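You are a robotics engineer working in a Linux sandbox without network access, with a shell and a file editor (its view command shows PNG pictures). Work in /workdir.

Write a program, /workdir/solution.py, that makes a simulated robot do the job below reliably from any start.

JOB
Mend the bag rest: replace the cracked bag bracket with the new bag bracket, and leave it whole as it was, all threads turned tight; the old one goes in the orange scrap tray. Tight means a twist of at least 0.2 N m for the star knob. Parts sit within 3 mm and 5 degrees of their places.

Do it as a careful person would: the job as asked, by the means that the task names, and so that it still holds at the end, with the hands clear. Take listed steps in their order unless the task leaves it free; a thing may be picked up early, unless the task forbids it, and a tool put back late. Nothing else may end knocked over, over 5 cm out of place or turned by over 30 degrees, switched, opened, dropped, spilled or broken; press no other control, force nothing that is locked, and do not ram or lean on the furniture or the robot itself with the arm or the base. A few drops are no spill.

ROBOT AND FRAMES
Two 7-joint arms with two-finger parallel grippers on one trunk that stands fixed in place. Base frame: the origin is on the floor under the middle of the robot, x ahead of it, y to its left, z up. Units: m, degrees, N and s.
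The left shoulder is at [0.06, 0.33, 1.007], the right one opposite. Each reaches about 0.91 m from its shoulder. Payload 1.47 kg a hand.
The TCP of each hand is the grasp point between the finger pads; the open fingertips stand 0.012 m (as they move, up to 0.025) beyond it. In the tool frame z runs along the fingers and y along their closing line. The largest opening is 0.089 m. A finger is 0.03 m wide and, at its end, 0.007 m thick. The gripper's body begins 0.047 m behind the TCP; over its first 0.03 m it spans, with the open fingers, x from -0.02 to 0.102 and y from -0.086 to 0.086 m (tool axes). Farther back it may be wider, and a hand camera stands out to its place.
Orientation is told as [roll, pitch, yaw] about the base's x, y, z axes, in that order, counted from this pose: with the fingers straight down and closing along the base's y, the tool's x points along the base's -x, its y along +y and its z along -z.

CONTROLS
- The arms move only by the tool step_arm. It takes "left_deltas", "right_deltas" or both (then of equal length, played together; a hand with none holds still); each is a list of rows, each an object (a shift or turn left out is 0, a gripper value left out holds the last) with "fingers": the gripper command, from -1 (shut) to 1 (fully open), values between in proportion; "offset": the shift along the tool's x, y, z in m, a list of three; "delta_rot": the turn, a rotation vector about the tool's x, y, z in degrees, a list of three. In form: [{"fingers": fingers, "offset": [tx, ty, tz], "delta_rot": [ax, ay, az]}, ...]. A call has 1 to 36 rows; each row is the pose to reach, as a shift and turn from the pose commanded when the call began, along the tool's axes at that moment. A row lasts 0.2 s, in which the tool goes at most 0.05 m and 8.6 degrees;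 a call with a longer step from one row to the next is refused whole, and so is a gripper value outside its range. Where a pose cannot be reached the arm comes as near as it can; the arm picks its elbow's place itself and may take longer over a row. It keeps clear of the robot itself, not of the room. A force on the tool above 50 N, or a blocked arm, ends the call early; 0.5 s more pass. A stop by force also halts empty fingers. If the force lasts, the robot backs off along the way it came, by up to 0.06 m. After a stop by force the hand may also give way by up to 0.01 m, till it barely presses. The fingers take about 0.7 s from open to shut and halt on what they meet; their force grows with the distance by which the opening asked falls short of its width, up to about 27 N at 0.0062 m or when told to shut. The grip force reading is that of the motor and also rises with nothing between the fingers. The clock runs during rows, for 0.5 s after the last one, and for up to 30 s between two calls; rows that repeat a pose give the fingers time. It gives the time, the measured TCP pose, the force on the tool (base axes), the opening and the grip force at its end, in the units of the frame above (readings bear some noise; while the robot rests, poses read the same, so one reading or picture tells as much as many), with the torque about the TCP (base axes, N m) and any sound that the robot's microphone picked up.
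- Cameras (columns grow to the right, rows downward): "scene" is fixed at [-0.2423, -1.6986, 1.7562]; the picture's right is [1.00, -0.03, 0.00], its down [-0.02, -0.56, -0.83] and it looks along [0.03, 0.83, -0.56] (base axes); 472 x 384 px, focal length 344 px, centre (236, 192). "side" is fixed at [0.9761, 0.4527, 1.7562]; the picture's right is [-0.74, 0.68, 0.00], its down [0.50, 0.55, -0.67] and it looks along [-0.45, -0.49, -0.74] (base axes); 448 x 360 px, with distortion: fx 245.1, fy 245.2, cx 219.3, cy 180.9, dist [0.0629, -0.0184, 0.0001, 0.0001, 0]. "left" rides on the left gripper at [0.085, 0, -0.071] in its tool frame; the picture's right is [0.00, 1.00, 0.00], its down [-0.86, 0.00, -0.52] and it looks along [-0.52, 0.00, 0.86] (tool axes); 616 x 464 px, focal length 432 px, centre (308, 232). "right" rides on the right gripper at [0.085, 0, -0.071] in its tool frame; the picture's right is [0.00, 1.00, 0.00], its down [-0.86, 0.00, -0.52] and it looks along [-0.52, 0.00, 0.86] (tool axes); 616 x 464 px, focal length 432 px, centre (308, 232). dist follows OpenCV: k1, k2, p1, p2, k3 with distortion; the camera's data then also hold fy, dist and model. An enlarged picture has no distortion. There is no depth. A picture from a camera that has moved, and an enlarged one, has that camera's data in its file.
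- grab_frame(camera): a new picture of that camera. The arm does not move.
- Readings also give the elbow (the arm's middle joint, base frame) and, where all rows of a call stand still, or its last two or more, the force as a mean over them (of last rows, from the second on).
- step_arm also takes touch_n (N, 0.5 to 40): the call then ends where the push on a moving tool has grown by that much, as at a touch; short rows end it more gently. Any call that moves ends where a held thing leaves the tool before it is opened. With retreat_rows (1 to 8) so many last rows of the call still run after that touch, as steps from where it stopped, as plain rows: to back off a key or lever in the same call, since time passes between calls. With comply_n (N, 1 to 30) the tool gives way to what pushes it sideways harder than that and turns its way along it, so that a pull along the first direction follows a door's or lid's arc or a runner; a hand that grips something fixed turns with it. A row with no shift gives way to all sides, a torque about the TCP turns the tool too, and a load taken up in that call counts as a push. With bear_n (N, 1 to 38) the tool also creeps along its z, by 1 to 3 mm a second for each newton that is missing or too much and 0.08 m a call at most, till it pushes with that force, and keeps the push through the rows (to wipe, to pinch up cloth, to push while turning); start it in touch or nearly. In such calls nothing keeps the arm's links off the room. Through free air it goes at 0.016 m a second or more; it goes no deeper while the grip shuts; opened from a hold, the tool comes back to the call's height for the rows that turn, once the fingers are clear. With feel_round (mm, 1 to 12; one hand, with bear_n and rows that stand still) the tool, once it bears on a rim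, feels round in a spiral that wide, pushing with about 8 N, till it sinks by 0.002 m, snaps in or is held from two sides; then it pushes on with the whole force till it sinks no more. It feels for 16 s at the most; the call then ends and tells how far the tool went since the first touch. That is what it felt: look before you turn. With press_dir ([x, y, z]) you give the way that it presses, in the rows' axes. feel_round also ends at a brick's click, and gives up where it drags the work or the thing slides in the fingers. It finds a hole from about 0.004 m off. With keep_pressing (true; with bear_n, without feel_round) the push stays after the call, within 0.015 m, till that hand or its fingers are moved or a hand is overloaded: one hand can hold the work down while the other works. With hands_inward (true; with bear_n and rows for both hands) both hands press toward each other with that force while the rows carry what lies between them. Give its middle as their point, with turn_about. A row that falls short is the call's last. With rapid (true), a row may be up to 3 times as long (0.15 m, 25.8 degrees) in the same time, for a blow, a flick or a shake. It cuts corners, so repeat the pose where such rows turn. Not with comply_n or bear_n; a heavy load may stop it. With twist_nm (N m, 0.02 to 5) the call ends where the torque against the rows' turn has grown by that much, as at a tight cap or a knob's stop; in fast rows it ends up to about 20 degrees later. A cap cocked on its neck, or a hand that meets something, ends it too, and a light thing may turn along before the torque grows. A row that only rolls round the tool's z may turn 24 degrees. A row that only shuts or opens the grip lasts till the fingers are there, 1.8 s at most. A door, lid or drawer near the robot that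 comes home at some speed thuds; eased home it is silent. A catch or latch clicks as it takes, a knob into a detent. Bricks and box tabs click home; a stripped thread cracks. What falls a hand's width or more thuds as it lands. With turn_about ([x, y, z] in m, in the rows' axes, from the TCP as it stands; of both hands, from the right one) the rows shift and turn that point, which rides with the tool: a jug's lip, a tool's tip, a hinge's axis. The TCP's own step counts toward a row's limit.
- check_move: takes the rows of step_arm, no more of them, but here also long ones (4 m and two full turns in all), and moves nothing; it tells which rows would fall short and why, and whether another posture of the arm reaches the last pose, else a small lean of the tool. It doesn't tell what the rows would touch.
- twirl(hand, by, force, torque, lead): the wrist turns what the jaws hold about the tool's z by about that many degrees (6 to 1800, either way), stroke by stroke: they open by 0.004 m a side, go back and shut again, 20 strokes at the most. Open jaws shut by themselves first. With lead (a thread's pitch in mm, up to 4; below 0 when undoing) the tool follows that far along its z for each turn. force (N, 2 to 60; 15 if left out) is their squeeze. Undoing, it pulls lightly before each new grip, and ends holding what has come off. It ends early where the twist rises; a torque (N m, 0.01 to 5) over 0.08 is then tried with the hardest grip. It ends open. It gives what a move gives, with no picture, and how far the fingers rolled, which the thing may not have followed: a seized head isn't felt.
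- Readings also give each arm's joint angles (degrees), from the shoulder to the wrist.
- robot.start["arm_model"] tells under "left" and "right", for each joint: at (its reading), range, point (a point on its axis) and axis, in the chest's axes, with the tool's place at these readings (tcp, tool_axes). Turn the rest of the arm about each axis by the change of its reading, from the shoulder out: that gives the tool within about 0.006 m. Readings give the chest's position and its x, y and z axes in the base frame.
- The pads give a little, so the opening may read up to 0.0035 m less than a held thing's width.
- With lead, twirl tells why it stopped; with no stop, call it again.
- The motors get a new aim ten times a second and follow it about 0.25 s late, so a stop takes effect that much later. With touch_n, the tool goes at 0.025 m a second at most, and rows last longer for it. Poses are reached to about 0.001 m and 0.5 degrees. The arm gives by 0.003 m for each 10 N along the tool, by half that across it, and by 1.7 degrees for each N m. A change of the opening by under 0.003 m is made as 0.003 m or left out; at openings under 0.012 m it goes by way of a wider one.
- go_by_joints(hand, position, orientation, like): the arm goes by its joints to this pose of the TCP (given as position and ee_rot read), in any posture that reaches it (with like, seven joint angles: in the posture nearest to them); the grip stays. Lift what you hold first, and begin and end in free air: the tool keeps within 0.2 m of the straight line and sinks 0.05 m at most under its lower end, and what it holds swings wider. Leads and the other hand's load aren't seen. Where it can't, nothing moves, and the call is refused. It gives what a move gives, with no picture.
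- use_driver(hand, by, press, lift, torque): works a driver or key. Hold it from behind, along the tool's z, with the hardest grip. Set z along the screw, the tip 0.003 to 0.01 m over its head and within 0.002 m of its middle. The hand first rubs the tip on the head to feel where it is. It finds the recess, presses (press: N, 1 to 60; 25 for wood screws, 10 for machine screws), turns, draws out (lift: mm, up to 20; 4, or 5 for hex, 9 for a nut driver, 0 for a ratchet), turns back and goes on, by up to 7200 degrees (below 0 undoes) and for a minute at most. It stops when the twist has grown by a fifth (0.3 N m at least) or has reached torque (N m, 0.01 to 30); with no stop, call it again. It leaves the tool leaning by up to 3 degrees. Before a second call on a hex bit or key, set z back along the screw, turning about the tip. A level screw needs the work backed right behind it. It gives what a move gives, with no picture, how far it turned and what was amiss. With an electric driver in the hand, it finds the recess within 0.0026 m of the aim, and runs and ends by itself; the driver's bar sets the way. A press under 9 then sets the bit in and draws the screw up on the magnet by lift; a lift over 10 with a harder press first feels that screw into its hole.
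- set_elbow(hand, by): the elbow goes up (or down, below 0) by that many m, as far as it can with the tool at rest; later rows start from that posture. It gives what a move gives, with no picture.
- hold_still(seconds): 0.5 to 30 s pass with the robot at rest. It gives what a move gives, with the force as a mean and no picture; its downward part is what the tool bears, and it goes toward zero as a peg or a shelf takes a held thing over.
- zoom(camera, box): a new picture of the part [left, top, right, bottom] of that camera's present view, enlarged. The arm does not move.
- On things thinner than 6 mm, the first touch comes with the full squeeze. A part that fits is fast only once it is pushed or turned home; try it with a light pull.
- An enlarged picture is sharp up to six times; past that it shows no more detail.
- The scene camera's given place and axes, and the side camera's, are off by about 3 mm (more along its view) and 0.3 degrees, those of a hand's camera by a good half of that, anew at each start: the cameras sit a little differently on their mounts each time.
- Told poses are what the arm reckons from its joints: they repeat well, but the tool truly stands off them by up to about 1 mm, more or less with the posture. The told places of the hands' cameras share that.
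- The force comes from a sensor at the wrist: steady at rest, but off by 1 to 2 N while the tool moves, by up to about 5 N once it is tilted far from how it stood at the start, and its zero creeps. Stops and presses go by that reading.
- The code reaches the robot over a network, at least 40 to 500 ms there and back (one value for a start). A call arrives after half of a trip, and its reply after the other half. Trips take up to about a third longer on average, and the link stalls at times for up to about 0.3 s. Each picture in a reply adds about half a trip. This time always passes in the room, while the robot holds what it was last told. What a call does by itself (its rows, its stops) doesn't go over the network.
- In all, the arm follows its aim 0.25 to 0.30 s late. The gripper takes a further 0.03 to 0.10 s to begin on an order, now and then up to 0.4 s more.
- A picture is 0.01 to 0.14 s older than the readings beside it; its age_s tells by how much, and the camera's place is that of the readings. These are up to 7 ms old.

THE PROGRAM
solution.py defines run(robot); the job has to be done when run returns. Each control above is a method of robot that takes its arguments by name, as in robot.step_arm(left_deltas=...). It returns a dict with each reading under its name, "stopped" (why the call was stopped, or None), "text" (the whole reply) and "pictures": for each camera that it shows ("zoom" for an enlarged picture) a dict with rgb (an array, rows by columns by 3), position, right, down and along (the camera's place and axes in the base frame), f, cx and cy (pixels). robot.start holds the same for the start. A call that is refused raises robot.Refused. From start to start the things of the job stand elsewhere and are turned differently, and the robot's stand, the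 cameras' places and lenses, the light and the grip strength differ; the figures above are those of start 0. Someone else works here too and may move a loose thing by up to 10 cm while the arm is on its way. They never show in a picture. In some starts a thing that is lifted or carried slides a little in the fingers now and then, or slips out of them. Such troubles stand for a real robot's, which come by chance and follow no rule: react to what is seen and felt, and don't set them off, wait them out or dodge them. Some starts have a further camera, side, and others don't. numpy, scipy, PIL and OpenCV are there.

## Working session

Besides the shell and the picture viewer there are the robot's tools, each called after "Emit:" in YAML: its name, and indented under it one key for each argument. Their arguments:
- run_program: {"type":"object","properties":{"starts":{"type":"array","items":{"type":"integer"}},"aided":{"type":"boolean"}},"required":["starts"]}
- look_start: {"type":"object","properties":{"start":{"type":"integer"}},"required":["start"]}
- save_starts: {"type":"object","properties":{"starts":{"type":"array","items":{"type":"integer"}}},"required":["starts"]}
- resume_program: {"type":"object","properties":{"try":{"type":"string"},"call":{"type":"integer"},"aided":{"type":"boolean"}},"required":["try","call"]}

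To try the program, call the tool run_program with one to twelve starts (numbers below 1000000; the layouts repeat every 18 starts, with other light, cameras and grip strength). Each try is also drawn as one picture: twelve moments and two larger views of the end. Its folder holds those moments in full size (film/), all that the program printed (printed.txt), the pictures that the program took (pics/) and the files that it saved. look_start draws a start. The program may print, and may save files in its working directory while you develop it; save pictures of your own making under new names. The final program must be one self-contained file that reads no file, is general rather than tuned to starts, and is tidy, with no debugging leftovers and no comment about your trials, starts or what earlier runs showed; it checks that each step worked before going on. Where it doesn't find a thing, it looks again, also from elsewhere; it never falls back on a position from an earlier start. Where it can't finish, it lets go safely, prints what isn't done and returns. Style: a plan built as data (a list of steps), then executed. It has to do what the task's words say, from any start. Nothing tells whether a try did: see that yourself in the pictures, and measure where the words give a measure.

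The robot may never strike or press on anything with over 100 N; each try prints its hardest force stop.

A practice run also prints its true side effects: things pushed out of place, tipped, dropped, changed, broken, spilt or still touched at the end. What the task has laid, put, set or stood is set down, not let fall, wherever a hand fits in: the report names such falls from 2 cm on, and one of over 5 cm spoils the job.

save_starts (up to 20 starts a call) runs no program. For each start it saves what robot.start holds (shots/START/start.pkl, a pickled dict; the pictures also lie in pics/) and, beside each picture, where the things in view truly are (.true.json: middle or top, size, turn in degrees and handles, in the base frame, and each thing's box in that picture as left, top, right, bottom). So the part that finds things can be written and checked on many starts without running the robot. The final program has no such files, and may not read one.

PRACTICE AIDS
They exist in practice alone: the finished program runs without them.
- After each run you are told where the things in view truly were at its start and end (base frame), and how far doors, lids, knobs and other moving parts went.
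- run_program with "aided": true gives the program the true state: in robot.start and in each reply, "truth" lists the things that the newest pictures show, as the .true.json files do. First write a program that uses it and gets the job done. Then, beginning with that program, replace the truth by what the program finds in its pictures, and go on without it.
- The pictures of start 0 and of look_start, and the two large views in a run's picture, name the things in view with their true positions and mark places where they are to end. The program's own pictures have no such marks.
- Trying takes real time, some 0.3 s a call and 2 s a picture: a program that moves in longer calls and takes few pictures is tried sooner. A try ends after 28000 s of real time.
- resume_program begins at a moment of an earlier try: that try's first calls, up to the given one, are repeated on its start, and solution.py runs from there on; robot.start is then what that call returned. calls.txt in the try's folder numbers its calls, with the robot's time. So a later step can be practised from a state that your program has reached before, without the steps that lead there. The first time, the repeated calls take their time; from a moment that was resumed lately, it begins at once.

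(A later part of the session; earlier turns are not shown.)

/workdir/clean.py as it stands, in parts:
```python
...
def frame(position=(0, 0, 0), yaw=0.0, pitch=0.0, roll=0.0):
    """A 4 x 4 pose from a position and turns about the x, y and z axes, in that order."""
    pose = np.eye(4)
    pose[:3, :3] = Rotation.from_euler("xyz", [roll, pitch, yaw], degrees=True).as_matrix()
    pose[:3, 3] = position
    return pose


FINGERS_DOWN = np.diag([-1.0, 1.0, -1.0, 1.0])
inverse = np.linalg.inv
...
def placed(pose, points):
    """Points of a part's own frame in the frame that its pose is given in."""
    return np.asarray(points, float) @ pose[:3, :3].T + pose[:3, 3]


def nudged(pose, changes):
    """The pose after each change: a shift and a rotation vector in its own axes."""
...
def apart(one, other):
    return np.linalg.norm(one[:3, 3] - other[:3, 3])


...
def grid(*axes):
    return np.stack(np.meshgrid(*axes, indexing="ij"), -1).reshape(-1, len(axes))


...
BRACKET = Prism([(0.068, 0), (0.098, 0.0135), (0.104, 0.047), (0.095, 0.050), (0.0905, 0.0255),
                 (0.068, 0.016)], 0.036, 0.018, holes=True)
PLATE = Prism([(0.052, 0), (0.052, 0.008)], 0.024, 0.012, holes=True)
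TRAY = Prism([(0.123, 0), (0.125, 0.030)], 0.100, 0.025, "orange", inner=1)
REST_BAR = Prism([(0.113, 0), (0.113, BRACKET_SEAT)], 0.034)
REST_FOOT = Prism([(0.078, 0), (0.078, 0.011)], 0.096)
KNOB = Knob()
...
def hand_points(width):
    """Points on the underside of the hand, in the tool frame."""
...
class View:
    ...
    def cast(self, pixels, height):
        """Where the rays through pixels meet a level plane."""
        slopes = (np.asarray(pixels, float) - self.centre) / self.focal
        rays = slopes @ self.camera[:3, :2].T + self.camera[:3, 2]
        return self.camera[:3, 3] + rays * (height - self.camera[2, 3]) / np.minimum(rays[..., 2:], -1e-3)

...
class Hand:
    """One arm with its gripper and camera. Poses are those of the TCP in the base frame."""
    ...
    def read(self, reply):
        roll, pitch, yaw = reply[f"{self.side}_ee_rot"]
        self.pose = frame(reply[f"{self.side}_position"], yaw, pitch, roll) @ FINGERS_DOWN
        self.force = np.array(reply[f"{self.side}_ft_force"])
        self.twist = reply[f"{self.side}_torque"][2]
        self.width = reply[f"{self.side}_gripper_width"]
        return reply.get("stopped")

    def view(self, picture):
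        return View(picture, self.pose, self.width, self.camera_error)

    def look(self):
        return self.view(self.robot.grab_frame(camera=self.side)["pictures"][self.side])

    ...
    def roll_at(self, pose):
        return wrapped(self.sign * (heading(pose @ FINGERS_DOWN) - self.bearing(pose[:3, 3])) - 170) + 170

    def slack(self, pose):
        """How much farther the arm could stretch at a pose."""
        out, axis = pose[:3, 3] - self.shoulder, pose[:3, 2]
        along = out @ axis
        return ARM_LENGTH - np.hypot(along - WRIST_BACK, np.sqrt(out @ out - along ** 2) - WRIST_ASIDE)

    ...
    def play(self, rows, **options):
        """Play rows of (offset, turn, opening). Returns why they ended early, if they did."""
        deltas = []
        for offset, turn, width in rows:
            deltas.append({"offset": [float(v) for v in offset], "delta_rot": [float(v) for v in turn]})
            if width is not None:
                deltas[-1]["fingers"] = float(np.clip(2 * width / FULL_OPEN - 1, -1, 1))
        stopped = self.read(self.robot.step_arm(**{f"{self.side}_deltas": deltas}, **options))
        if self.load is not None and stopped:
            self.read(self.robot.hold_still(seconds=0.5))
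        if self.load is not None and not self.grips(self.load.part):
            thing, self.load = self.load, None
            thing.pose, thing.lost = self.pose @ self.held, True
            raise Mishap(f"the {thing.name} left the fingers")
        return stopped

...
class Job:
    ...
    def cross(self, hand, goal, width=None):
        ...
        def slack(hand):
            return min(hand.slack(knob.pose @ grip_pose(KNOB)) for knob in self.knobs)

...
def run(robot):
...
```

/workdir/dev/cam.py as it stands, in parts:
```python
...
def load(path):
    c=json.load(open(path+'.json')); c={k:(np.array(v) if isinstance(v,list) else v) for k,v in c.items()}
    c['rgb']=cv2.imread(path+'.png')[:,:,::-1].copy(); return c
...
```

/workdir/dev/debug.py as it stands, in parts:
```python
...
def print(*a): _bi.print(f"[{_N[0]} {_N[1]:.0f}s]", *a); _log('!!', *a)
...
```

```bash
                misses.append(view.project(placed(rest @ knob.seat, (0, 0, KNOB.height))) - pixel)
            return np.append(np.ravel(misses) / 0.7, units)

        fit = least_squares(misfit, np.zeros(10), loss="soft_l1")
        if np.median(abs(fit.fun[:-10])) > 3:
            raise Mishap(f"the {hand.side} camera's views of the knobs disagree")
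        hand.rest, hand.camera_error = unpack(fit.x)

    def knob_excess(self, knob):
        """By how much a knob's top stands above its place when seated, felt with the shut fingers."""
        hand = self.fitter
        top = placed(hand.rest @ knob.seat, (0, 0, KNOB.height + fingertip(0)))
        on_top = hand.upright(top, np.clip(hand.roll_at(hand.pose), *ROLL_RANGE))
        self.travel(hand, raised(on_top, 0.014), 0.0)
        if not hand.feel(raised(on_top, -0.010), 0.0015):
            raise Mishap(f"the {knob.name} is not to be felt")
        excess = hand.pose[2, 3] - top[2]
        hand.move(raised(on_top, 0.014))
        return excess

    # Choosing grips

    def strain(self, hand, tool, rise, heights, width):
        """The cost of working at a tool pose: infinite out of reach, high close to other things."""
        slack = min(hand.slack(tool), hand.slack(raised(tool, rise)))
        if slack < 0.003 or not ROLL_RANGE[0] - 5 < hand.roll_at(tool) < ROLL_RANGE[1] + 5:
            return np.inf
        overlap = -self.bench.clearance(heights, placed(tool, hand_points(width)))
        return 100 * max(0, 0.025 - slack) + 300 * max(0, overlap)

    def goals(self, thing, place, hand):
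        """The poses in which a hand may leave a thing at a place, and how far above it comes in."""
        if place == "studs":
            return [] if hand.rest is None else [hand.rest @ thing.seat], STUD_TOP + 0.008 - thing.seat[2, 3]
        if place == "tray":
            return [self.tray.pose @ frame((x, 0, TRAY_FLOOR)) for x in (0, -0.006, 0.006)], TRAY.height + 0.012
        return self.bench.free_spots(thing, hand if thing.part is BRACKET else self.fitter), 0.02

    def best_goal(self, hand, part, held, goals, rise, heights, roll):
        """Of the goals and the part's like turns, the pose that a grip reaches best, with its cost."""
        best = np.inf, None
        for (rank, goal), turn in itertools.product(enumerate(goals), part.turns):
            if 0.1 * rank < best[0]:
                pose = goal @ frame(yaw=turn)
                tool = pose @ inverse(held)
                cost = (self.strain(hand, tool, rise, heights, part.width + 2 * FINGER_ROOM)
                        + 0.1 * rank + abs(hand.roll_at(tool) - roll) / 400)
                best = min(best, (cost, pose), key=lambda option: option[0])
        return best

    def choose_grip(self, thing, place):
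        """The hand and grip that serve both to take a thing and to leave it at a place, if any do."""
        part, best = thing.part, (np.inf, None)
        heights = self.bench.heights(thing, grow=0.005)
        goal_heights = self.bench.heights(thing, self.tray, grow=0.005) if place == "tray" else heights
        styles = sorted((abs(pitch) / 14 + abs(shift) * 15 + abs(lean) / 2, pitch, shift * part.length, lean)
                        for pitch, shift, lean in itertools.product(
                            (0, 10, -10, 20, 30), (0, 0.07, -0.07, 0.14, -0.14),
                            (0,) if thing.fitted else (0, 4, -4, 8, -8)))
        for hand in self.hands:
            starts, lift = self.goals(thing, "studs", hand) if thing.fitted else ([thing.pose], 0.02)
            goals, rise = self.goals(thing, place, hand)
            for cost, pitch, offset, lean in styles:
                cost += 0.3 * (hand is not self.fitter)
                if cost < best[0]:
                    grip, held = grip_pose(part, pitch, offset, lean), inverse(grip_pose(part, pitch, offset))
                    taking, start = self.best_goal(hand, part, inverse(grip), starts, lift, heights, 180)
                    if cost + taking < best[0]:
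                        roll = hand.roll_at(start @ grip)
                        cost += taking + self.best_goal(hand, part, held, goals, rise, goal_heights, roll)[0]
                        best = min(best, (cost, (hand, start, grip, lean)), key=lambda option: option[0])
        return best[1]

    # Taking and leaving

    def pick_up(self, thing, place):
        """Take a thing with a grip that will serve at a place. Returns the hand that has it."""
        part = thing.part
        if thing.lost:
            self.find(thing)
        for _ in range(4):
            choice = self.choose_grip(thing, place)
            if choice is None and place != "bench" and not thing.fitted:
                self.set_down(self.pick_up(thing, "bench"))
                continue
            if choice is None:
                raise Mishap(f"the {thing.name} is out of reach")
            hand, pose, grip, lean = choice
            hover = hand.within_reach(pose @ grip @ frame((0, 0, -0.05 - 0.18 * part.length)), 0.008)
            self.travel(hand, hover, part.width + 2 * FINGER_ROOM)
            if thing.fitted:
                break
            self.find(thing, hand.look())
            turn = 0 if part is KNOB else wrapped(heading(thing.pose) - heading(pose), 180)
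            if apart(thing.pose, pose) < 0.008 and abs(turn) < 5 and apart(hand.pose, hover) < 0.01:
                pose = frame(thing.pose[:3, 3], heading(pose) + turn)
                break
        else:
            raise Mishap(f"the {thing.name} does not stay in one place")
        self.close_on(hand, thing, pose @ grip)
        hand.held = inverse(hand.pose) @ pose
        if not lean:
            hand.held[1, 3] = 0
        else:
            hand.held = inverse(grip_pose(part)) @ frame() if False else self.aligned(hand.held, lean)
        self.lift_off(hand)
        return hand

    def close_on(self, hand, thing, tool):
        """Bring the open fingers down round a thing and shut them on it."""
        part = thing.part
        hand.move(hand.within_reach(raised(tool, part.height + 0.002)))
        hand.settle(hand.within_reach(raised(tool, part.height + 0.002)))
        if hand.feel(tool, 0.004, 4):
            raise Mishap(f"the fingers met something on their way round the {thing.name}")
        hand.settle(tool)
        before = hand.force
        hand.play([(STILL, STILL, 0.0)])
        if not hand.grips(part):
            raise Mishap(f"the fingers shut to {hand.width:.3f} m, not on the {thing.name}")
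        push = (hand.force - before) * (1, 1, 0)
        if thing.fitted and np.linalg.norm(push) > 4:
            hand.move(frame(push * SIDE_GIVE) @ hand.pose)
        hand.load = thing

    def lift_off(self, hand):
        """Draw the load straight up, off the studs if it is on them."""
        thing = hand.load
        height = self.rest[2, 3] + (STUD_TOP + 0.006 if thing.fitted else 0.015)
        for _ in range(4):
            before = hand.force
            goal = raised(hand.pose, height - hand.load_height())
            try:
                if not hand.feel(goal, 0.005, 12) or apart(hand.pose, goal) < 0.003:
                    thing.fitted = False
                    return
            except Mishap:
                thing.fitted = thing.fitted and hand.load is not None
                raise
            hand.move(frame((hand.force - before) * (1, 1, 0) * SIDE_GIVE - (0, 0, 0.002)) @ hand.pose)
        raise Mishap(f"the {thing.name} sticks")

    def check_grip(self, hand):
        """See how the load sits in the fingers now."""
        thing, view, pose = hand.load, hand.look(), hand.pose @ hand.held
        if thing.part is KNOB:
            seen, match, _ = fit_edges(view, KNOB, pose, (0.0025, 0.0025, 0, 0, 0, 0))
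            good = match > 0.5 and apart(seen, pose) < 0.002
        else:
            fits = [fit_edges(view, thing.part, pose, np.multiply((0.003, 0.0006, 0.002, 0, 2, 0.2), wide))
                    for wide in (1, (3, 1, 3, 1, 3, 1))]
            seen, match, _ = max(fits, key=lambda fit: fit[1])
            good = match > 0.5
        if good:
            hand.held = inverse(hand.pose) @ seen
        return good

    def carry(self, hand, place):
        """Bring the load over a place. Returns the pose in which it is to be left."""
        thing = hand.load
        goals, rise = self.goals(thing, place, hand)
        heights = self.bench.heights(thing, self.tray if place == "tray" else None, grow=0.005)
        _, goal = self.best_goal(hand, thing.part, hand.held, goals, rise, heights, hand.roll_at(hand.pose))
        if goal is None:
            raise Mishap(f"this grip does not bring the {thing.name} to the {place}")
        self.travel(hand, hand.tool_for(raised(goal, rise)))
        return goal

    def lower(self, hand, goal):
        """Lower the load till it is borne. Returns how far above the goal it stands then."""
        if not hand.feel(hand.tool_for(raised(goal, -0.007))):
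            hand.move(hand.tool_for(raised(goal, 0.02)))
            raise Mishap(f"nothing bears the {hand.load.name}")
        return hand.load_height() - goal[2, 3]

    def set_down(self, hand):
        """Stand the load on a free spot of the bench."""
        thing = hand.load
        goal = self.carry(hand, "bench")
        if thing.part is not KNOB and self.check_grip(hand):
            hand.move(hand.tool_for(raised(goal, 0.015)))
        if self.lower(hand, goal) > 0.012:
            self.bench.ground[self.bench.index(placed(goal, thing.part.points))] = 0.05
            hand.move(hand.tool_for(raised(goal, 0.04)))
            raise Mishap(f"something is in the way of the {thing.name}")
        thing.pose = goal
        self.release(hand, thing.part)
        self.find(thing, hand.look())

    def slip_on(self, hand, short=0.0):
        """Slide the load down the studs till it is that much short of its seat."""
        thing = hand.load
        goal = self.carry(hand, "studs")
        over = raised(goal, STUD_TOP + 0.003 - thing.seat[2, 3])
        for radius in (3, 4.5, 6):
            if not self.check_grip(hand):
                break
            hand.settle(hand.tool_for(over))
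            gap = self.lower(hand, raised(goal, short))
            if gap > 0.003:
                hand.feel_for_holes(radius)
                gap = hand.load_height() - goal[2, 3] - short
            if abs(gap) < 0.003:
                thing.fitted, thing.pose = True, goal
                return
            hand.feel(raised(hand.pose, over[2, 3] + 0.004 - hand.load_height()), 0.004, 15)
        raise Mishap(f"the {thing.name} does not go onto the studs in this grip")

    # Threads

    def come_to_knob(self, knob, height, direction):
        """Put the open fingers round a knob on its stud, wound back for a stroke."""
        hand = self.fitter
        point = placed(raised(hand.rest @ knob.seat, height), grip_pose(KNOB)[:3, 3])
        tool = hand.upright(point, ROLL_RANGE[0 if direction * hand.sign > 0 else 1])
        self.travel(hand, hand.within_reach(raised(tool, 0.025)), KNOB.width + 2 * FINGER_ROOM)
        hand.settle(raised(tool, KNOB.height))
        if hand.feel(tool, 0.004, 4):
            raise Mishap(f"the fingers met something on their way round the {knob.name}")
        hand.settle(tool)
        return point

    def stroke(self, knob, angle, **options):
        """Shut on the knob and turn it anticlockwise. Returns the turn made and whether it ended early."""
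        hand = self.fitter
        before = hand.roll_at(hand.pose)
        stopped = hand.roll(angle, THREAD_LEAD * angle / 360, 0.0, **options)
        if not hand.grips(KNOB):
            raise Mishap(f"the fingers are not on the {knob.name}")
        return abs(hand.roll_at(hand.pose) - before), stopped

    def wind_back(self, point, direction):
        """Open, come back onto the stud's axis, and roll to where a stroke begins."""
        hand = self.fitter
        angle = hand.sign * (ROLL_RANGE[0 if direction * hand.sign > 0 else 1] - hand.roll_at(hand.pose))
        if hand.roll(angle, 0, KNOB.width + 0.010, point):
            raise Mishap("the hand was stopped while winding back")

    @staticmethod
    def comes_free(hand):
        """Whether the knob in the fingers follows a light pull."""
        start, before = hand.pose, hand.force
        hand.feel(raised(start, 0.005), 0.0015, 5)
        free = hand.pose[2, 3] - start[2, 3] > 0.0035 and before[2] - hand.force[2] < 3.5
        if not free:
            hand.move(start)
        return free

    def unscrew(self, knob):
        hand, sweep, turned = self.fitter, np.ptp(ROLL_RANGE), 0
        point = self.come_to_knob(knob, 0, 1)
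        for _ in range(2 * THREAD_TURNS):
            turned += self.stroke(knob, sweep)[0]
            height = THREAD_LEAD * min(turned / 360, THREAD_TURNS)
            if turned > 360 * (THREAD_TURNS - 1) and self.comes_free(hand):
                hand.load, hand.held = knob, inverse(grip_pose(KNOB))
                return self.lift_off(hand)
            self.wind_back(point + (0, 0, height), 1)
        raise Mishap(f"the {knob.name} does not come off")

    def screw_down(self, knob):
        """Run a knob down its thread and tighten it."""
        hand, sweep, left = self.fitter, np.ptp(ROLL_RANGE), THREAD_LEAD * THREAD_TURNS
        point = self.come_to_knob(knob, left, -1) - (0, 0, left)
        for _ in range(2 * THREAD_TURNS):
            turned, stopped = self.stroke(knob, -sweep, twist_nm=0.12)
            left = max(0, left - THREAD_LEAD * turned / 360)
            self.wind_back(point + (0, 0, left), -1)
            if stopped:
                break
        twist = self.tighten(hand)
        self.release(hand, KNOB)
        if twist < TIGHT + 0.03:
            raise Mishap(f"the {knob.name} takes a twist of only {twist:.2f} N m")

    @staticmethod
    def tighten(hand):
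        """Turn in small steps till the wrist feels the twist aimed at. Returns the most it felt."""
        zero, most = hand.twist, 0
        hand.play([(STILL, STILL, 0.0)])
        for _ in range(30):
            hand.roll(-2.5)
            most = max(most, hand.twist - zero)
            if most >= TIGHT_AIM:
                break
        return most

    # The plan's steps

    def take_off(self, name):
        """Take a part off the rest and stand it on the bench."""
        thing = self.things[name]
        if thing.fitted and thing.part is KNOB:
            self.unscrew(thing)
            self.set_down(self.fitter)
        elif thing.fitted:
            self.set_down(self.pick_up(thing, "bench"))
        elif thing.lost:
            self.find(thing)

    def scrap(self, name):
        """Lay a part in the tray."""
        thing = self.things[name]
        hand = self.pick_up(thing, "tray")
        for _ in range(3):
            goal = self.carry(hand, "tray")
            self.check_grip(hand)
            seen, match, _ = fit_edges(self.look_past_load(hand), TRAY, self.tray.pose, (0.001, 0.003, 0, 0, 0, 1.5))
            if match > 0.45 and apart(seen, self.tray.pose) < 0.005:
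                goal, self.tray.pose = seen @ inverse(self.tray.pose) @ goal, seen
                break
            self.find(self.tray)
        else:
            raise Mishap("the tray does not stay in one place")
        hand.move(hand.tool_for(raised(goal, TRAY.height + 0.004)))
        if self.lower(hand, goal) > 0.005:
            hand.move(hand.tool_for(raised(goal, TRAY.height + 0.015)))
            raise Mishap(f"the {thing.name} stops short of the tray's floor")
        thing.pose = goal
        self.release(hand, thing.part)
        thing.pose, match, _ = fit_edges(hand.look(), thing.part, goal, (0.003, 0.003, 0, 0, 0, 2))
        if match < 0.35:
            thing.lost = True
            raise Mishap(f"the {thing.name} is not to be seen in the tray")

    def fit(self, name):
        """Put the bracket or the plate over the studs."""
        thing = self.things[name]
        hand = self.pick_up(thing, "studs")
        self.slip_on(hand)
        self.release(hand, thing.part)
        _, match, _ = fit_edges(hand.look(), thing.part, thing.pose, (0.0008, 0.0008, 0, 0, 0, 0.6))
        if match < 0.35:
            raise Mishap(f"the {thing.name} is not to be seen on its seat")

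    def screw_on(self, name):
        """Put a knob on its stud, turn it tight and feel that it is seated."""
        knob = self.things[name]
        if not knob.fitted:
            hand = self.pick_up(knob, "studs")
            self.slip_on(hand, THREAD_LEAD * THREAD_TURNS)
            if self.comes_free(hand):
                self.lift_off(hand)
                raise Mishap(f"the {knob.name} has not taken the thread")
            self.release(hand, KNOB)
        self.screw_down(knob)
        excess = self.knob_excess(knob)
        if abs(excess) > 0.002:
            raise Mishap(f"the {knob.name} is tight {excess:.4f} m above its seat")

    def recover(self):
        """Put down safely whatever is held, and draw the hands up."""
        for hand in self.hands:
            hand.read(self.robot.hold_still(seconds=0.5))
            if hand.load is not None and not hand.load.fitted:
                self.set_down(hand)
            elif self.bench is not None and hand.pose[2, 3] < self.bench.top + 0.13:
                hand.open_to(max(hand.width + 0.010, 0.036))
                hand.feel(hand.within_reach(raised(hand.pose, 0.04)), 0.005, 10)

    def clear_hands(self):
        for hand in self.hands:
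            self.withdraw(hand)


PLAN = [
    ("find the rest, the tray and the new bracket", Job.survey),
    ("measure the rest", Job.measure_rest),
    ("unscrew the first knob", Job.take_off, "first knob"),
    ("unscrew the second knob", Job.take_off, "second knob"),
    ("lift off the clamp plate", Job.take_off, "clamp plate"),
    ("lay the cracked bracket in the scrap tray", Job.scrap, "cracked bracket"),
    ("fit the new bracket", Job.fit, "new bracket"),
    ("put the clamp plate back", Job.fit, "clamp plate"),
    ("screw the first knob tight", Job.screw_on, "first knob"),
    ("screw the second knob tight", Job.screw_on, "second knob"),
]


def attempt(robot, what, action, *arguments):
    """Whether an action ran through; if not, says why."""
    try:
        action(*arguments)
        return True
    except (Mishap, robot.Refused) as mishap:
        print(f"Trouble ({what}): {mishap}")
        return False


def run(robot):
    job = Job(robot)
    for number, (what, action, *arguments) in enumerate(PLAN):
        for _ in range(TRIES):
            if attempt(robot, what, action, job, *arguments):
                break
            any(attempt(robot, "let go safely", job.recover) for _ in range(TRIES))
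        else:
            print("Not done:", "; ".join(step[0] for step in PLAN[number:]))
            break
    else:
        print("Done: the new bracket is fitted, both knobs are tight and the cracked bracket is in the tray.")
    any(attempt(robot, "clear the hands", job.clear_hands) for _ in range(TRIES))
E
python - <<'E'
s=open('/workdir/src/f_job.py').read()
old=s[s.index("        self.close_on(hand, thing, pose @ grip)\n"):s.index("        self.lift_off(hand)\n        return hand")]
s=s.replace(old,"""        self.close_on(hand, thing, pose @ grip)
        hand.held = inverse(hand.pose) @ pose @ frame(roll=lean)
        hand.held[1, 3] = 0
""")
s=s.replace("""            hand, pose, grip, lean = choice
""","""            hand, pose, grip, lean = choice
""")
open('/workdir/src/f_job.py','w').write(s)
s=open('/workdir/src/a_head.py').read()
s=s.replace("STILL = (0, 0, 0)\n","""STILL = (0, 0, 0)

# Places for the hands, with y counted toward each hand's own side.
HOME = (0.42, 0.35, 1.05)
LOOKOUTS = ((0.545, 0.17, 1.11), (0.62, 0.24, 1.07), (0.46, 0.17, 1.13), (0.55, 0.36, 1.11))
TRIES = 4
""")
open('/workdir/src/a_head.py','w').write(s)
s=open('/workdir/src/f_job.py').read()
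s=s.replace("if hand.roll_at(over) > ROLL_RANGE[1] or y < 0.15:\n                over = hand.upright(over[:3, 3], 20)","if not 0 < hand.roll_at(over) < ROLL_RANGE[1]:\n                over = hand.upright(over[:3, 3], 5)")
open('/workdir/src/f_job.py','w').write(s)
E
cat > dev/debug.py <<'E'


# ======== development logging (not part of the final program)
import pickle as _pk, time as _time, builtins as _bi, traceback as _tb
_LOG = open('debug.txt', 'w'); _N = [0, 0.0]; _TRUTH = {}; _META = []; _FITS = []
def _P(T): return 'None' if T is None else f"({T[0,3]:.4f},{T[1,3]:.4f},{T[2,3]:.4f} y{heading(T):.1f} t{tilt(T):.1f})"
def _log(*a): _bi.print(f"[{_N[0]} {_N[1]:.0f}s]", *a, file=_LOG, flush=True)
def print(*a): _bi.print(f"[{_N[0]} {_N[1]:.0f}s]", *a); _log('!!', *a)
_SHORT = {'new bag bracket': 'new', 'cracked bag bracket': 'old', 'clamp plate': 'plate', 'star knob': 'knob', 'orange scrap tray': 'tray'}
class _Proxy:
    def __init__(s, r): s._r = r; s.start = r.start; s.Refused = r.Refused
    def __getattr__(s, name):
        f = getattr(s._r, name)
        def call(**kw):
            _N[0] += 1
            r = f(**kw)
            _N[1] = r.get('t', _N[1])
            if name == 'grab_frame':
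                t = r.get('truth')
                if t:
                    t = t['things'] if isinstance(t, dict) else t
                    _TRUTH['now'] = t
                    _log('   truth', ' '.join(f"{_SHORT[x['name']]}({x['centre'][0]:.3f},{x['centre'][1]:.3f},{x['centre'][2]-x['size'][2]/2:.3f} y{x['yaw']:.0f} t{x['tilt']})" for x in t if x['name'] in _SHORT))
            else:
                h = 'left' if ('left_deltas' in kw or kw.get('hand') == 'left') else 'right'
                rows = kw.get(h + '_deltas', [])
                o = {k: v for k, v in kw.items() if not k.endswith('deltas') and k != 'press_dir'}
                extra = [l for l in r['text'].split('\n') if not l.startswith(('left_', 'right_', 'chest', 't:', 'truth', 'stopped', 'right joints', 'left joints'))]
                _log('     .', h[0], name[:4], len(rows), o or '', r[h + '_position'], r[h + '_ee_rot'], 'F', r[h + '_ft_force'], 'Tz', r[h + '_torque'][2], 'w', r[h + '_gripper_width'], 'j7', r[h + '_joint angles'][6], ('STOP ' + r['stopped'][:110]) if r['stopped'] else '', ' '.join(extra)[:200])
            return r
        return call
_look = Hand.look
def _look2(self):
    v = _look(self); v.n = _N[0]
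    _META.append(dict(n=_N[0], side=self.side, tool=self.pose, width=self.width, err=self.camera_error, held=self.held, load=self.load and self.load.name, truth=_TRUTH.get('now'), rest=self.rest))
    _pk.dump((_META, _FITS), open('meta.pkl', 'wb'))
    return v
Hand.look = _look2
_fit = fit_edges; _QUIET = [0]
def fit_edges(view, part, pose, spread):
    r = _fit(view, part, pose, spread)
    name = {id(KNOB): 'KNOB', id(PLATE): 'PLATE', id(BRACKET): 'BRACKET', id(TRAY): 'TRAY'}[id(part)]
    if not _QUIET[0]:
        _FITS.append((getattr(view, 'n', 0), name, pose, spread, r))
        d = inverse(pose) @ r[0]
        _log('   fit', name, _P(r[0]), f"m{r[1]:.2f} s{r[2]:.2f} d", np.round(d[:3, 3] * 1e3, 1), np.round(Rotation.from_matrix(d[:3, :3]).as_rotvec(degrees=True), 1))
    return r
_search = search_edges
def search_edges(view, part, centres, count=6):
    _QUIET[0] = 1; t = _time.process_time(); r = _search(view, part, centres, count); _QUIET[0] = 0
    _log('   search', len(centres), f"{_time.process_time()-t:.1f}s", [f"{_P(p)} m{m:.2f} s{s:.2f}" for p, m, s in r[:3]])
    return r
def _trace(name):
    f = getattr(Job, name); static = isinstance(Job.__dict__[name], staticmethod)
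    def show(x):
        if isinstance(x, np.ndarray) and x.shape == (4, 4): return _P(x)
        if isinstance(x, Thing): return x.name
        if isinstance(x, Hand): return x.side
        if isinstance(x, (float, np.floating)): return f"{x:.4f}"
        if isinstance(x, tuple): return '(' + ' '.join(map(show, x)) + ')'
        return str(x)[:30] if isinstance(x, (str, int, bool, np.bool_, type(None))) else '_'
    def g(*a, **k):
        r = f(*a, **k)
        _log(' <', name, *[show(x) for x in a[0 if static else 1:]], '->', show(r))
        if name == 'calibrate': _log('     rest', _P(a[1].rest), 'cam', np.round(a[1].camera_error * ([1e3] * 3 + [1] * 3), 2), len(a[2]))
        if name == 'map_bench': b = a[0].bench; _pk.dump((b.ground, b.heights(), b.corner, b.front), open('map.pkl', 'wb'))
        return r
    setattr(Job, name, staticmethod(g) if static else g)
for _n in ('sight', 'calibrate', 'knob_excess', 'choose_grip', 'pick_up', 'check_grip', 'carry', 'lower', 'set_down', 'slip_on', 'comes_free', 'unscrew', 'tighten', 'recover', 'map_bench'):
    if _n in Job.__dict__: _trace(_n)
_attempt = attempt
def attempt(robot, what, action, *a):
    _log('==', what); return _attempt(robot, what, action, *a)
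_run = run
def run(robot):
    try: _run(_Proxy(robot))
    except Exception: print(_tb.format_exc()[-900:])
    print('cpu', round(_time.process_time()))
E
cat > build.sh <<'E'
#!/bin/sh
cd /workdir; cat src/[a-f]_*.py > clean.py
if [ "$1" = clean ]; then cp clean.py solution.py; else cat clean.py dev/debug.py > solution.py; fi
python -m pyflakes clean.py 2>/dev/null; python -c "import ast;ast.parse(open('/workdir/solution.py').read())"; wc -l clean.py
E
chmod +x build.sh; ./build.sh
```

```text
1239 clean.py
```

```bash
cd /workdir; cat > dev/fake.py <<'E'
import sys,pickle,json,glob,time,traceback
exec(open('/workdir/clean.py').read())
class Refused(Exception): pass
class Fake:
    Refused=Refused
    def __init__(s,n,move=None):
        s.start=pickle.load(open(f'/workdir/shots/{n}/start.pkl','rb')); s.t=0; s.calls=0; s.minslack=1; s.log=[]
        T={}
        for f in glob.glob(f'/workdir/shots/{n}/pics/*.true.json'):
            for t in json.load(open(f))['things']: T[t['name']]=t
        c=T['clamp plate']['centre']; s.rest=frame((c[0],c[1],0.74),90)
        nb=T['new bag bracket']; tr=T.get('orange scrap tray') or dict(centre=T['scrap'].get('centre',T['scrap'].get('top')),yaw=-6)
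        s.obj={'k0':[KNOB,s.rest@frame((-.034,0,.066))],'k1':[KNOB,s.rest@frame((.034,0,.066))],'pl':[PLATE,s.rest@frame((0,0,.058))],'old':[BRACKET,s.rest@frame((0,0,.042))],'new':[BRACKET,frame((*nb['centre'][:2],.74),nb['yaw'])],'tray':[TRAY,frame((*tr['centre'][:2],.74),tr['yaw'])]}
        s.H={h:Hand(s,h) for h in('left','right')}; s.held={}; s.turn={'k0':0,'k1':0}; s.on={'k0':True,'k1':True}; s.tw=0
    def reply(s,stopped=None):
        r={'stopped':stopped,'t':s.t,'text':''}
        for h,H in s.H.items():
            r[h+'_position']=H.pose[:3,3].round(4).tolist(); r[h+'_ee_rot']=Rotation.from_matrix((H.pose@FINGERS_DOWN)[:3,:3]).as_euler('xyz',degrees=True).round(1).tolist()
            r[h+'_ft_force']=[0,0,0]; r[h+'_torque']=[0,0,s.tw]; r[h+'_gripper_width']=H.width
        return r
    def hold_still(s,seconds): s.t+=seconds; return s.reply()
    def grab_frame(s,camera):
        s.t+=.3; p=dict(s.start['pictures'][camera]); C=s.H[camera].pose@MOUNT
        for k,name in enumerate(('right','down','along','position')): p[name]=C[:3,k]
        p['rgb']=p['rgb']*0
        return {'pictures':{camera:p}}
    def step_arm(s,left_deltas=None,right_deltas=None,**o):
        h='left' if left_deltas else 'right'; H=s.H[h]; rows=left_deltas or right_deltas; P0=H.pose; s.calls+=1; s.t+=.7
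        assert 1<=len(rows)<=36
        for r in rows:
            P=nudged(P0,[*r['offset'],*r['delta_rot']])[0]; d=inverse(H.pose)@P; rv=Rotation.from_matrix(d[:3,:3]).as_rotvec(degrees=True)
            assert np.linalg.norm(d[:3,3])<.05,'step'
            assert np.linalg.norm(rv)<8.6 or (np.linalg.norm(rv[:2])<.01 and abs(rv[2])<=24),('turn',rv)
            s.minslack=min(s.minslack,H.slack(P)); s.t+=.2
            assert -8<H.roll_at(P)<345,('roll',H.roll_at(P))
            if 'fingers' in r:
                w=(r['fingers']+1)/2*.089
                if w>.01 : 
                    if h in s.held: s.log.append(f"put {s.held[h][0]} {np.round(s.obj[s.held[h][0]][1][:3,3],3)}") if not s.on.get(s.held[h][0]) else 0
                    s.held.pop(h,None); H.width=w; s.tw=0
                elif h not in s.held:
                    H.width=0
                    tip=placed(P,(0,0,.022))
                    for n,(part,T) in s.obj.items():
                        l=placed(inverse(T),tip)
                        if n!='tray' and abs(l[0])<part.length/3 and abs(l[1])<.008 and 0<l[2]<part.middle_height+.001:
                            held=inverse(P)@T
                            if part is not KNOB:
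                                ex=held[:3,0]*(1,0,1); ex/=np.linalg.norm(ex); ey=np.array([0,np.sign(held[1,1]),0]); held[:3,:3]=np.column_stack([ex,ey,np.cross(ex,ey)]); held[1,3]=0
                                s.log.append(f"{h[0]} {n} rpy{np.round(s.reply()[h+'_ee_rot'])} off{l[0]:.3f}")
                            s.held[h]=(n,held); H.width=part.width-.0005
            if h in s.held:
                n,held=s.held[h]; part=s.obj[n][0]; T=P@held
                if s.on.get(n):
                    s.turn[n]-=rv[2]
                    if s.turn[n]<0:
                        s.turn[n]=0; s.tw+=.1
                        if 'twist_nm' in o: return s.reply('twist')
                    if s.turn[n]>2160 and d[2,3]<-.001: s.on[n]=False
                    elif 'touch_n' in o and d[2,3]<-.001: return s.reply('touch')
                l=placed(inverse(s.rest),T[:3,3]); sup=0
                if abs(l[1])<.002 and abs(l[0])<.04: sup={'k0':.072,'k1':.072,'pl':.058}.get(n,.042)
                elif n=='old' and apart(T,s.obj['tray'][1])<.03: sup=.004
                if 'touch_n' in o and d[2,3]>0 and l[2]<sup-.0005:
                    if part is KNOB and sup>0: s.on[n]=True; s.turn[n]=2100
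                    return s.reply('touch')
                s.obj[n][1]=T
            elif H.width==0 and 'touch_n' in o and P[2,3]<.824+.0253: return s.reply('touch')
            H.pose=P
            # collisions of the hand or the load with the other parts
            pts=placed(P,hand_points(H.width))
            if h in s.held and 'touch_n' not in o and not s.on.get(s.held[h][0]): pts=np.concatenate([pts,placed(s.obj[s.held[h][0]][1],s.obj[s.held[h][0]][0].points)])
            if pts[:,2].min()<.7385: s.log.append(f'TABLE {pts[:,2].min():.4f}')
            for n,(part,T) in list(s.obj.items())+[('bar',(REST_BAR,s.rest)),('foot',(REST_FOOT,s.rest))]:
                if h in s.held and n==s.held[h][0] or n=='tray' and h=='x': continue
                l=placed(inverse(T),pts); top=np.interp(abs(l[:,0]),(0,.068,.0905,.095),(.016,.016,.0255,.05)) if part is BRACKET else part.height
                m=(abs(l[:,0])<part.length/2-.001)&(abs(l[:,1])<part.width/2-.0015)&(l[:,2]>0)&(l[:,2]<top-.002)
                if part is KNOB: m&=np.hypot(l[:,0],l[:,1])<.012
                if n=='tray': m&=(abs(l[:,1])>.046)|(abs(l[:,0])>.12)
                if m.any(): s.log.append(f'HIT {n}')
        return s.reply()
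MOUNT=np.eye(4); MOUNT[:3]=np.column_stack([(0,1,0),(-.8555,0,-.5178),(-.5178,0,.8555),(0.085,0,-0.071)])
def nearest(part,pose):
    T=min((T for p,T in F.obj.values() if p is part),key=lambda T:apart(T,pose))
    return min((T@frame(yaw=t) for t in part.turns),key=lambda T:-np.trace(T[:3,:3].T@pose[:3,:3]))
def fit_edges(view,part,pose,spread): T=nearest(part,pose); return T,(.8 if apart(T,pose)<.015 else .2),1
def search_edges(view,part,centres): return [(F.obj['tray' if part is TRAY else 'new'][1],.8,1)]
def sight_rest(view): return F.rest
def upright_knobs(view,height): return [T for p,T in F.obj.values() if p is KNOB and abs(T[2,3]-height)<.005]
_bb=bare_bench
def bare_bench(view,rest):
    if view.raw.any(): return _bb(view,rest)
    px=grid(np.arange(464),np.arange(616))[:,::-1]; P=view.cast(px,.74)-F.rest[:3,3]
    return ((P[:,0]>-.18)&(P[:,0]<.156)&(P[:,1]>-.31)&(P[:,1]<.3)).reshape(464,616)&(view.clear>0)
for n in map(int,sys.argv[1:]):
    F=Fake(n); t=time.time(); print('==',n)
    try: run(F)
    except Exception: print(traceback.format_exc()[-1200:])
    print(f'   sim {F.t:.0f}s calls {F.calls} cpu {time.time()-t:.0f} minslack {F.minslack:.4f}','; '.join(k for k,_ in itertools.groupby(F.log)))
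E
python dev/fake.py 6 0
```

```text
== 6
Done: the new bracket is fitted, both knobs are tight and the cracked bracket is in the tray.
   sim 495s calls 188 cpu 2 minslack 0.0040 put k0 [0.603 0.098 0.741]; put k1 [ 0.623 -0.172  0.741]; r pl rpy[  0.   0. -90.] off-0.000; put pl [ 0.743 -0.202  0.741]; l old rpy[  0. -10. -90.] off-0.004; put old [0.666 0.2   0.745]; r new rpy[   0.    0. -110.] off0.000; put new [ 0.68  -0.025  0.783]; r pl rpy[  0.   0. -90.] off0.000; put pl [ 0.68  -0.025  0.799]
== 0
Done: the new bracket is fitted, both knobs are tight and the cracked bracket is in the tray.
   sim 502s calls 189 cpu 2 minslack 0.0040 put k0 [0.582 0.027 0.741]; put k1 [ 0.583 -0.043  0.741]; l pl rpy[ 0.  0. 90.] off0.000; put pl [ 0.592 -0.112  0.741]; l old rpy[ 0.  0. 90.] off-0.000; put old [0.676 0.224 0.745]; r new rpy[  -0.   10. -167.] off0.004; put new [0.68  0.025 0.783]; l pl rpy[  0.   0. 180.] off-0.000; put pl [0.68  0.025 0.799]
```

```bash
cd /workdir; python dev/fake.py 1 3 4 9 11 14 15 16 17 | sed 's/  */ /g; s/put k[01] /k/g' | grep -v Done
```

```text
== 1
 sim 448s calls 176 cpu 2 minslack 0.0040 k[ 0.633 -0.122 0.741]; k[ 0.633 -0.193 0.741]; r pl rpy[ -0. -10. 90.] off0.004; put pl [ 0.643 -0.262 0.74 ]; r old rpy[ -0. 20. -90.] off0.008; put old [0.71 0.066 0.745]; r new rpy[ 0. 10. 168.] off-0.004; put new [ 0.73 -0.125 0.783]; r pl rpy[ 0. 10. 180.] off-0.004; put pl [ 0.73 -0.125 0.799]
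== 3
 sim 496s calls 187 cpu 2 minslack 0.0040 k[ 0.732 -0.183 0.741]; k[ 0.673 -0.213 0.741]; r pl rpy[ 0. 0. -90.] off-0.000; put pl [ 0.682 -0.282 0.741]; l old rpy[-0. 10. 90.] off-0.004; put old [0.657 0.181 0.745]; r new rpy[ 0. 0. -77.] off0.000; put new [ 0.68 -0.025 0.783]; r pl rpy[ 0. 0. 180.] off0.000; put pl [ 0.68 -0.025 0.799]
== 4
 sim 483s calls 186 cpu 2 minslack 0.0151 k[ 0.622 -0.222 0.741]; k[ 0.742 -0.223 0.741]; r pl rpy[ 0. 0. -90.] off-0.000; put pl [ 0.682 -0.292 0.741]; r old rpy[ 0. 20. -90.] off0.008; put old [0.662 0.114 0.745]; r new rpy[ 0. -0. -80.] off0.000; put new [ 0.68 -0.075 0.783]; r pl rpy[ 0. -0. -180.] off-0.000; put pl [ 0.68 -0.075 0.799]
== 9
 sim 446s calls 177 cpu 2 minslack 0.0041 k[ 0.643 -0.002 0.741]; k[ 0.683 -0.283 0.741]; r pl rpy[ 0. 10. -90.] off0.004; put pl [ 0.753 -0.332 0.741]; r old rpy[ 0. 20. -90.] off0.008; put old [0.698 0.093 0.745]; r new rpy[ -0. 10. -99.] off-0.004; put new [ 0.73 -0.125 0.783]; r pl rpy[ -0. -10. 90.] off0.004; put pl [ 0.73 -0.125 0.799]
== 11
 sim 498s calls 190 cpu 2 minslack 0.0151 k[ 0.583 -0.072 0.741]; k[ 0.583 -0.143 0.741]; r pl rpy[ 0. 0. -90.] off0.000; put pl [0.573 0.038 0.741]; l old rpy[-0. 20. 90.] off-0.008; put old [0.728 0.161 0.745]; r new rpy[ 0. 0. 141.] off-0.000; put new [ 0.68 -0.075 0.783]; r pl rpy[ 0. 0. -90.] off0.000; put pl [ 0.68 -0.075 0.799]
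== 14
 sim 442s calls 177 cpu 2 minslack 0.0270 k[ 0.582 -0.103 0.741]; k[ 0.582 -0.033 0.741]; r pl rpy[ 0. 0. -90.] off-0.000; put pl [ 0.722 -0.292 0.741]; r old rpy[ 0. 30. -90.] off0.011; put old [0.742 0.063 0.745]; r new rpy[ 0. -0. 98.] off0.000; put new [ 0.68 -0.125 0.783]; r pl rpy[ -0. 0. 180.] off0.000; put pl [ 0.68 -0.125 0.799]
== 15
 sim 499s calls 190 cpu 2 minslack 0.0040 k[0.582 0.027 0.741]; k[ 0.582 -0.042 0.741]; l pl rpy[ 0. 0. 90.] off0.000; put pl [ 0.563 -0.143 0.741]; l old rpy[ 0. 0. 90.] off-0.000; put old [0.68 0.228 0.745]; r new rpy[ 5. 30. -99.] off-0.011; put new [0.68 0.025 0.783]; l pl rpy[ 0. 0. 90.] off0.000; put pl [0.68 0.025 0.799]
== 16
 sim 479s calls 185 cpu 2 minslack 0.0151 k[ 0.583 -0.072 0.741]; k[ 0.582 -0.003 0.741]; r pl rpy[ 0. 0. -90.] off0.000; put pl [ 0.723 -0.243 0.741]; r old rpy[ 0. 20. -90.] off0.008; put old [0.676 0.109 0.745]; r new rpy[ 0. -0. -88.] off0.000; put new [ 0.68 -0.075 0.783]; r pl rpy[ 0. -0. 180.] off-0.000; put pl [ 0.68 -0.075 0.799]
== 17
 sim 491s calls 186 cpu 2 minslack 0.0039 k[ 0.583 -0.022 0.741]; k[ 0.582 -0.092 0.741]; r pl rpy[ 0. 0. -90.] off-0.000; put pl [ 0.632 -0.192 0.741]; l old rpy[ 0. 10. 90.] off-0.004; put old [0.684 0.187 0.745]; r new rpy[ 8. 20. -85.] off0.007; TABLE 0.7376; put new [ 0.68 -0.025 0.783]; r pl rpy[ -0. -0. -180.] off0.000; put pl [ 0.68 -0.025 0.799]
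```

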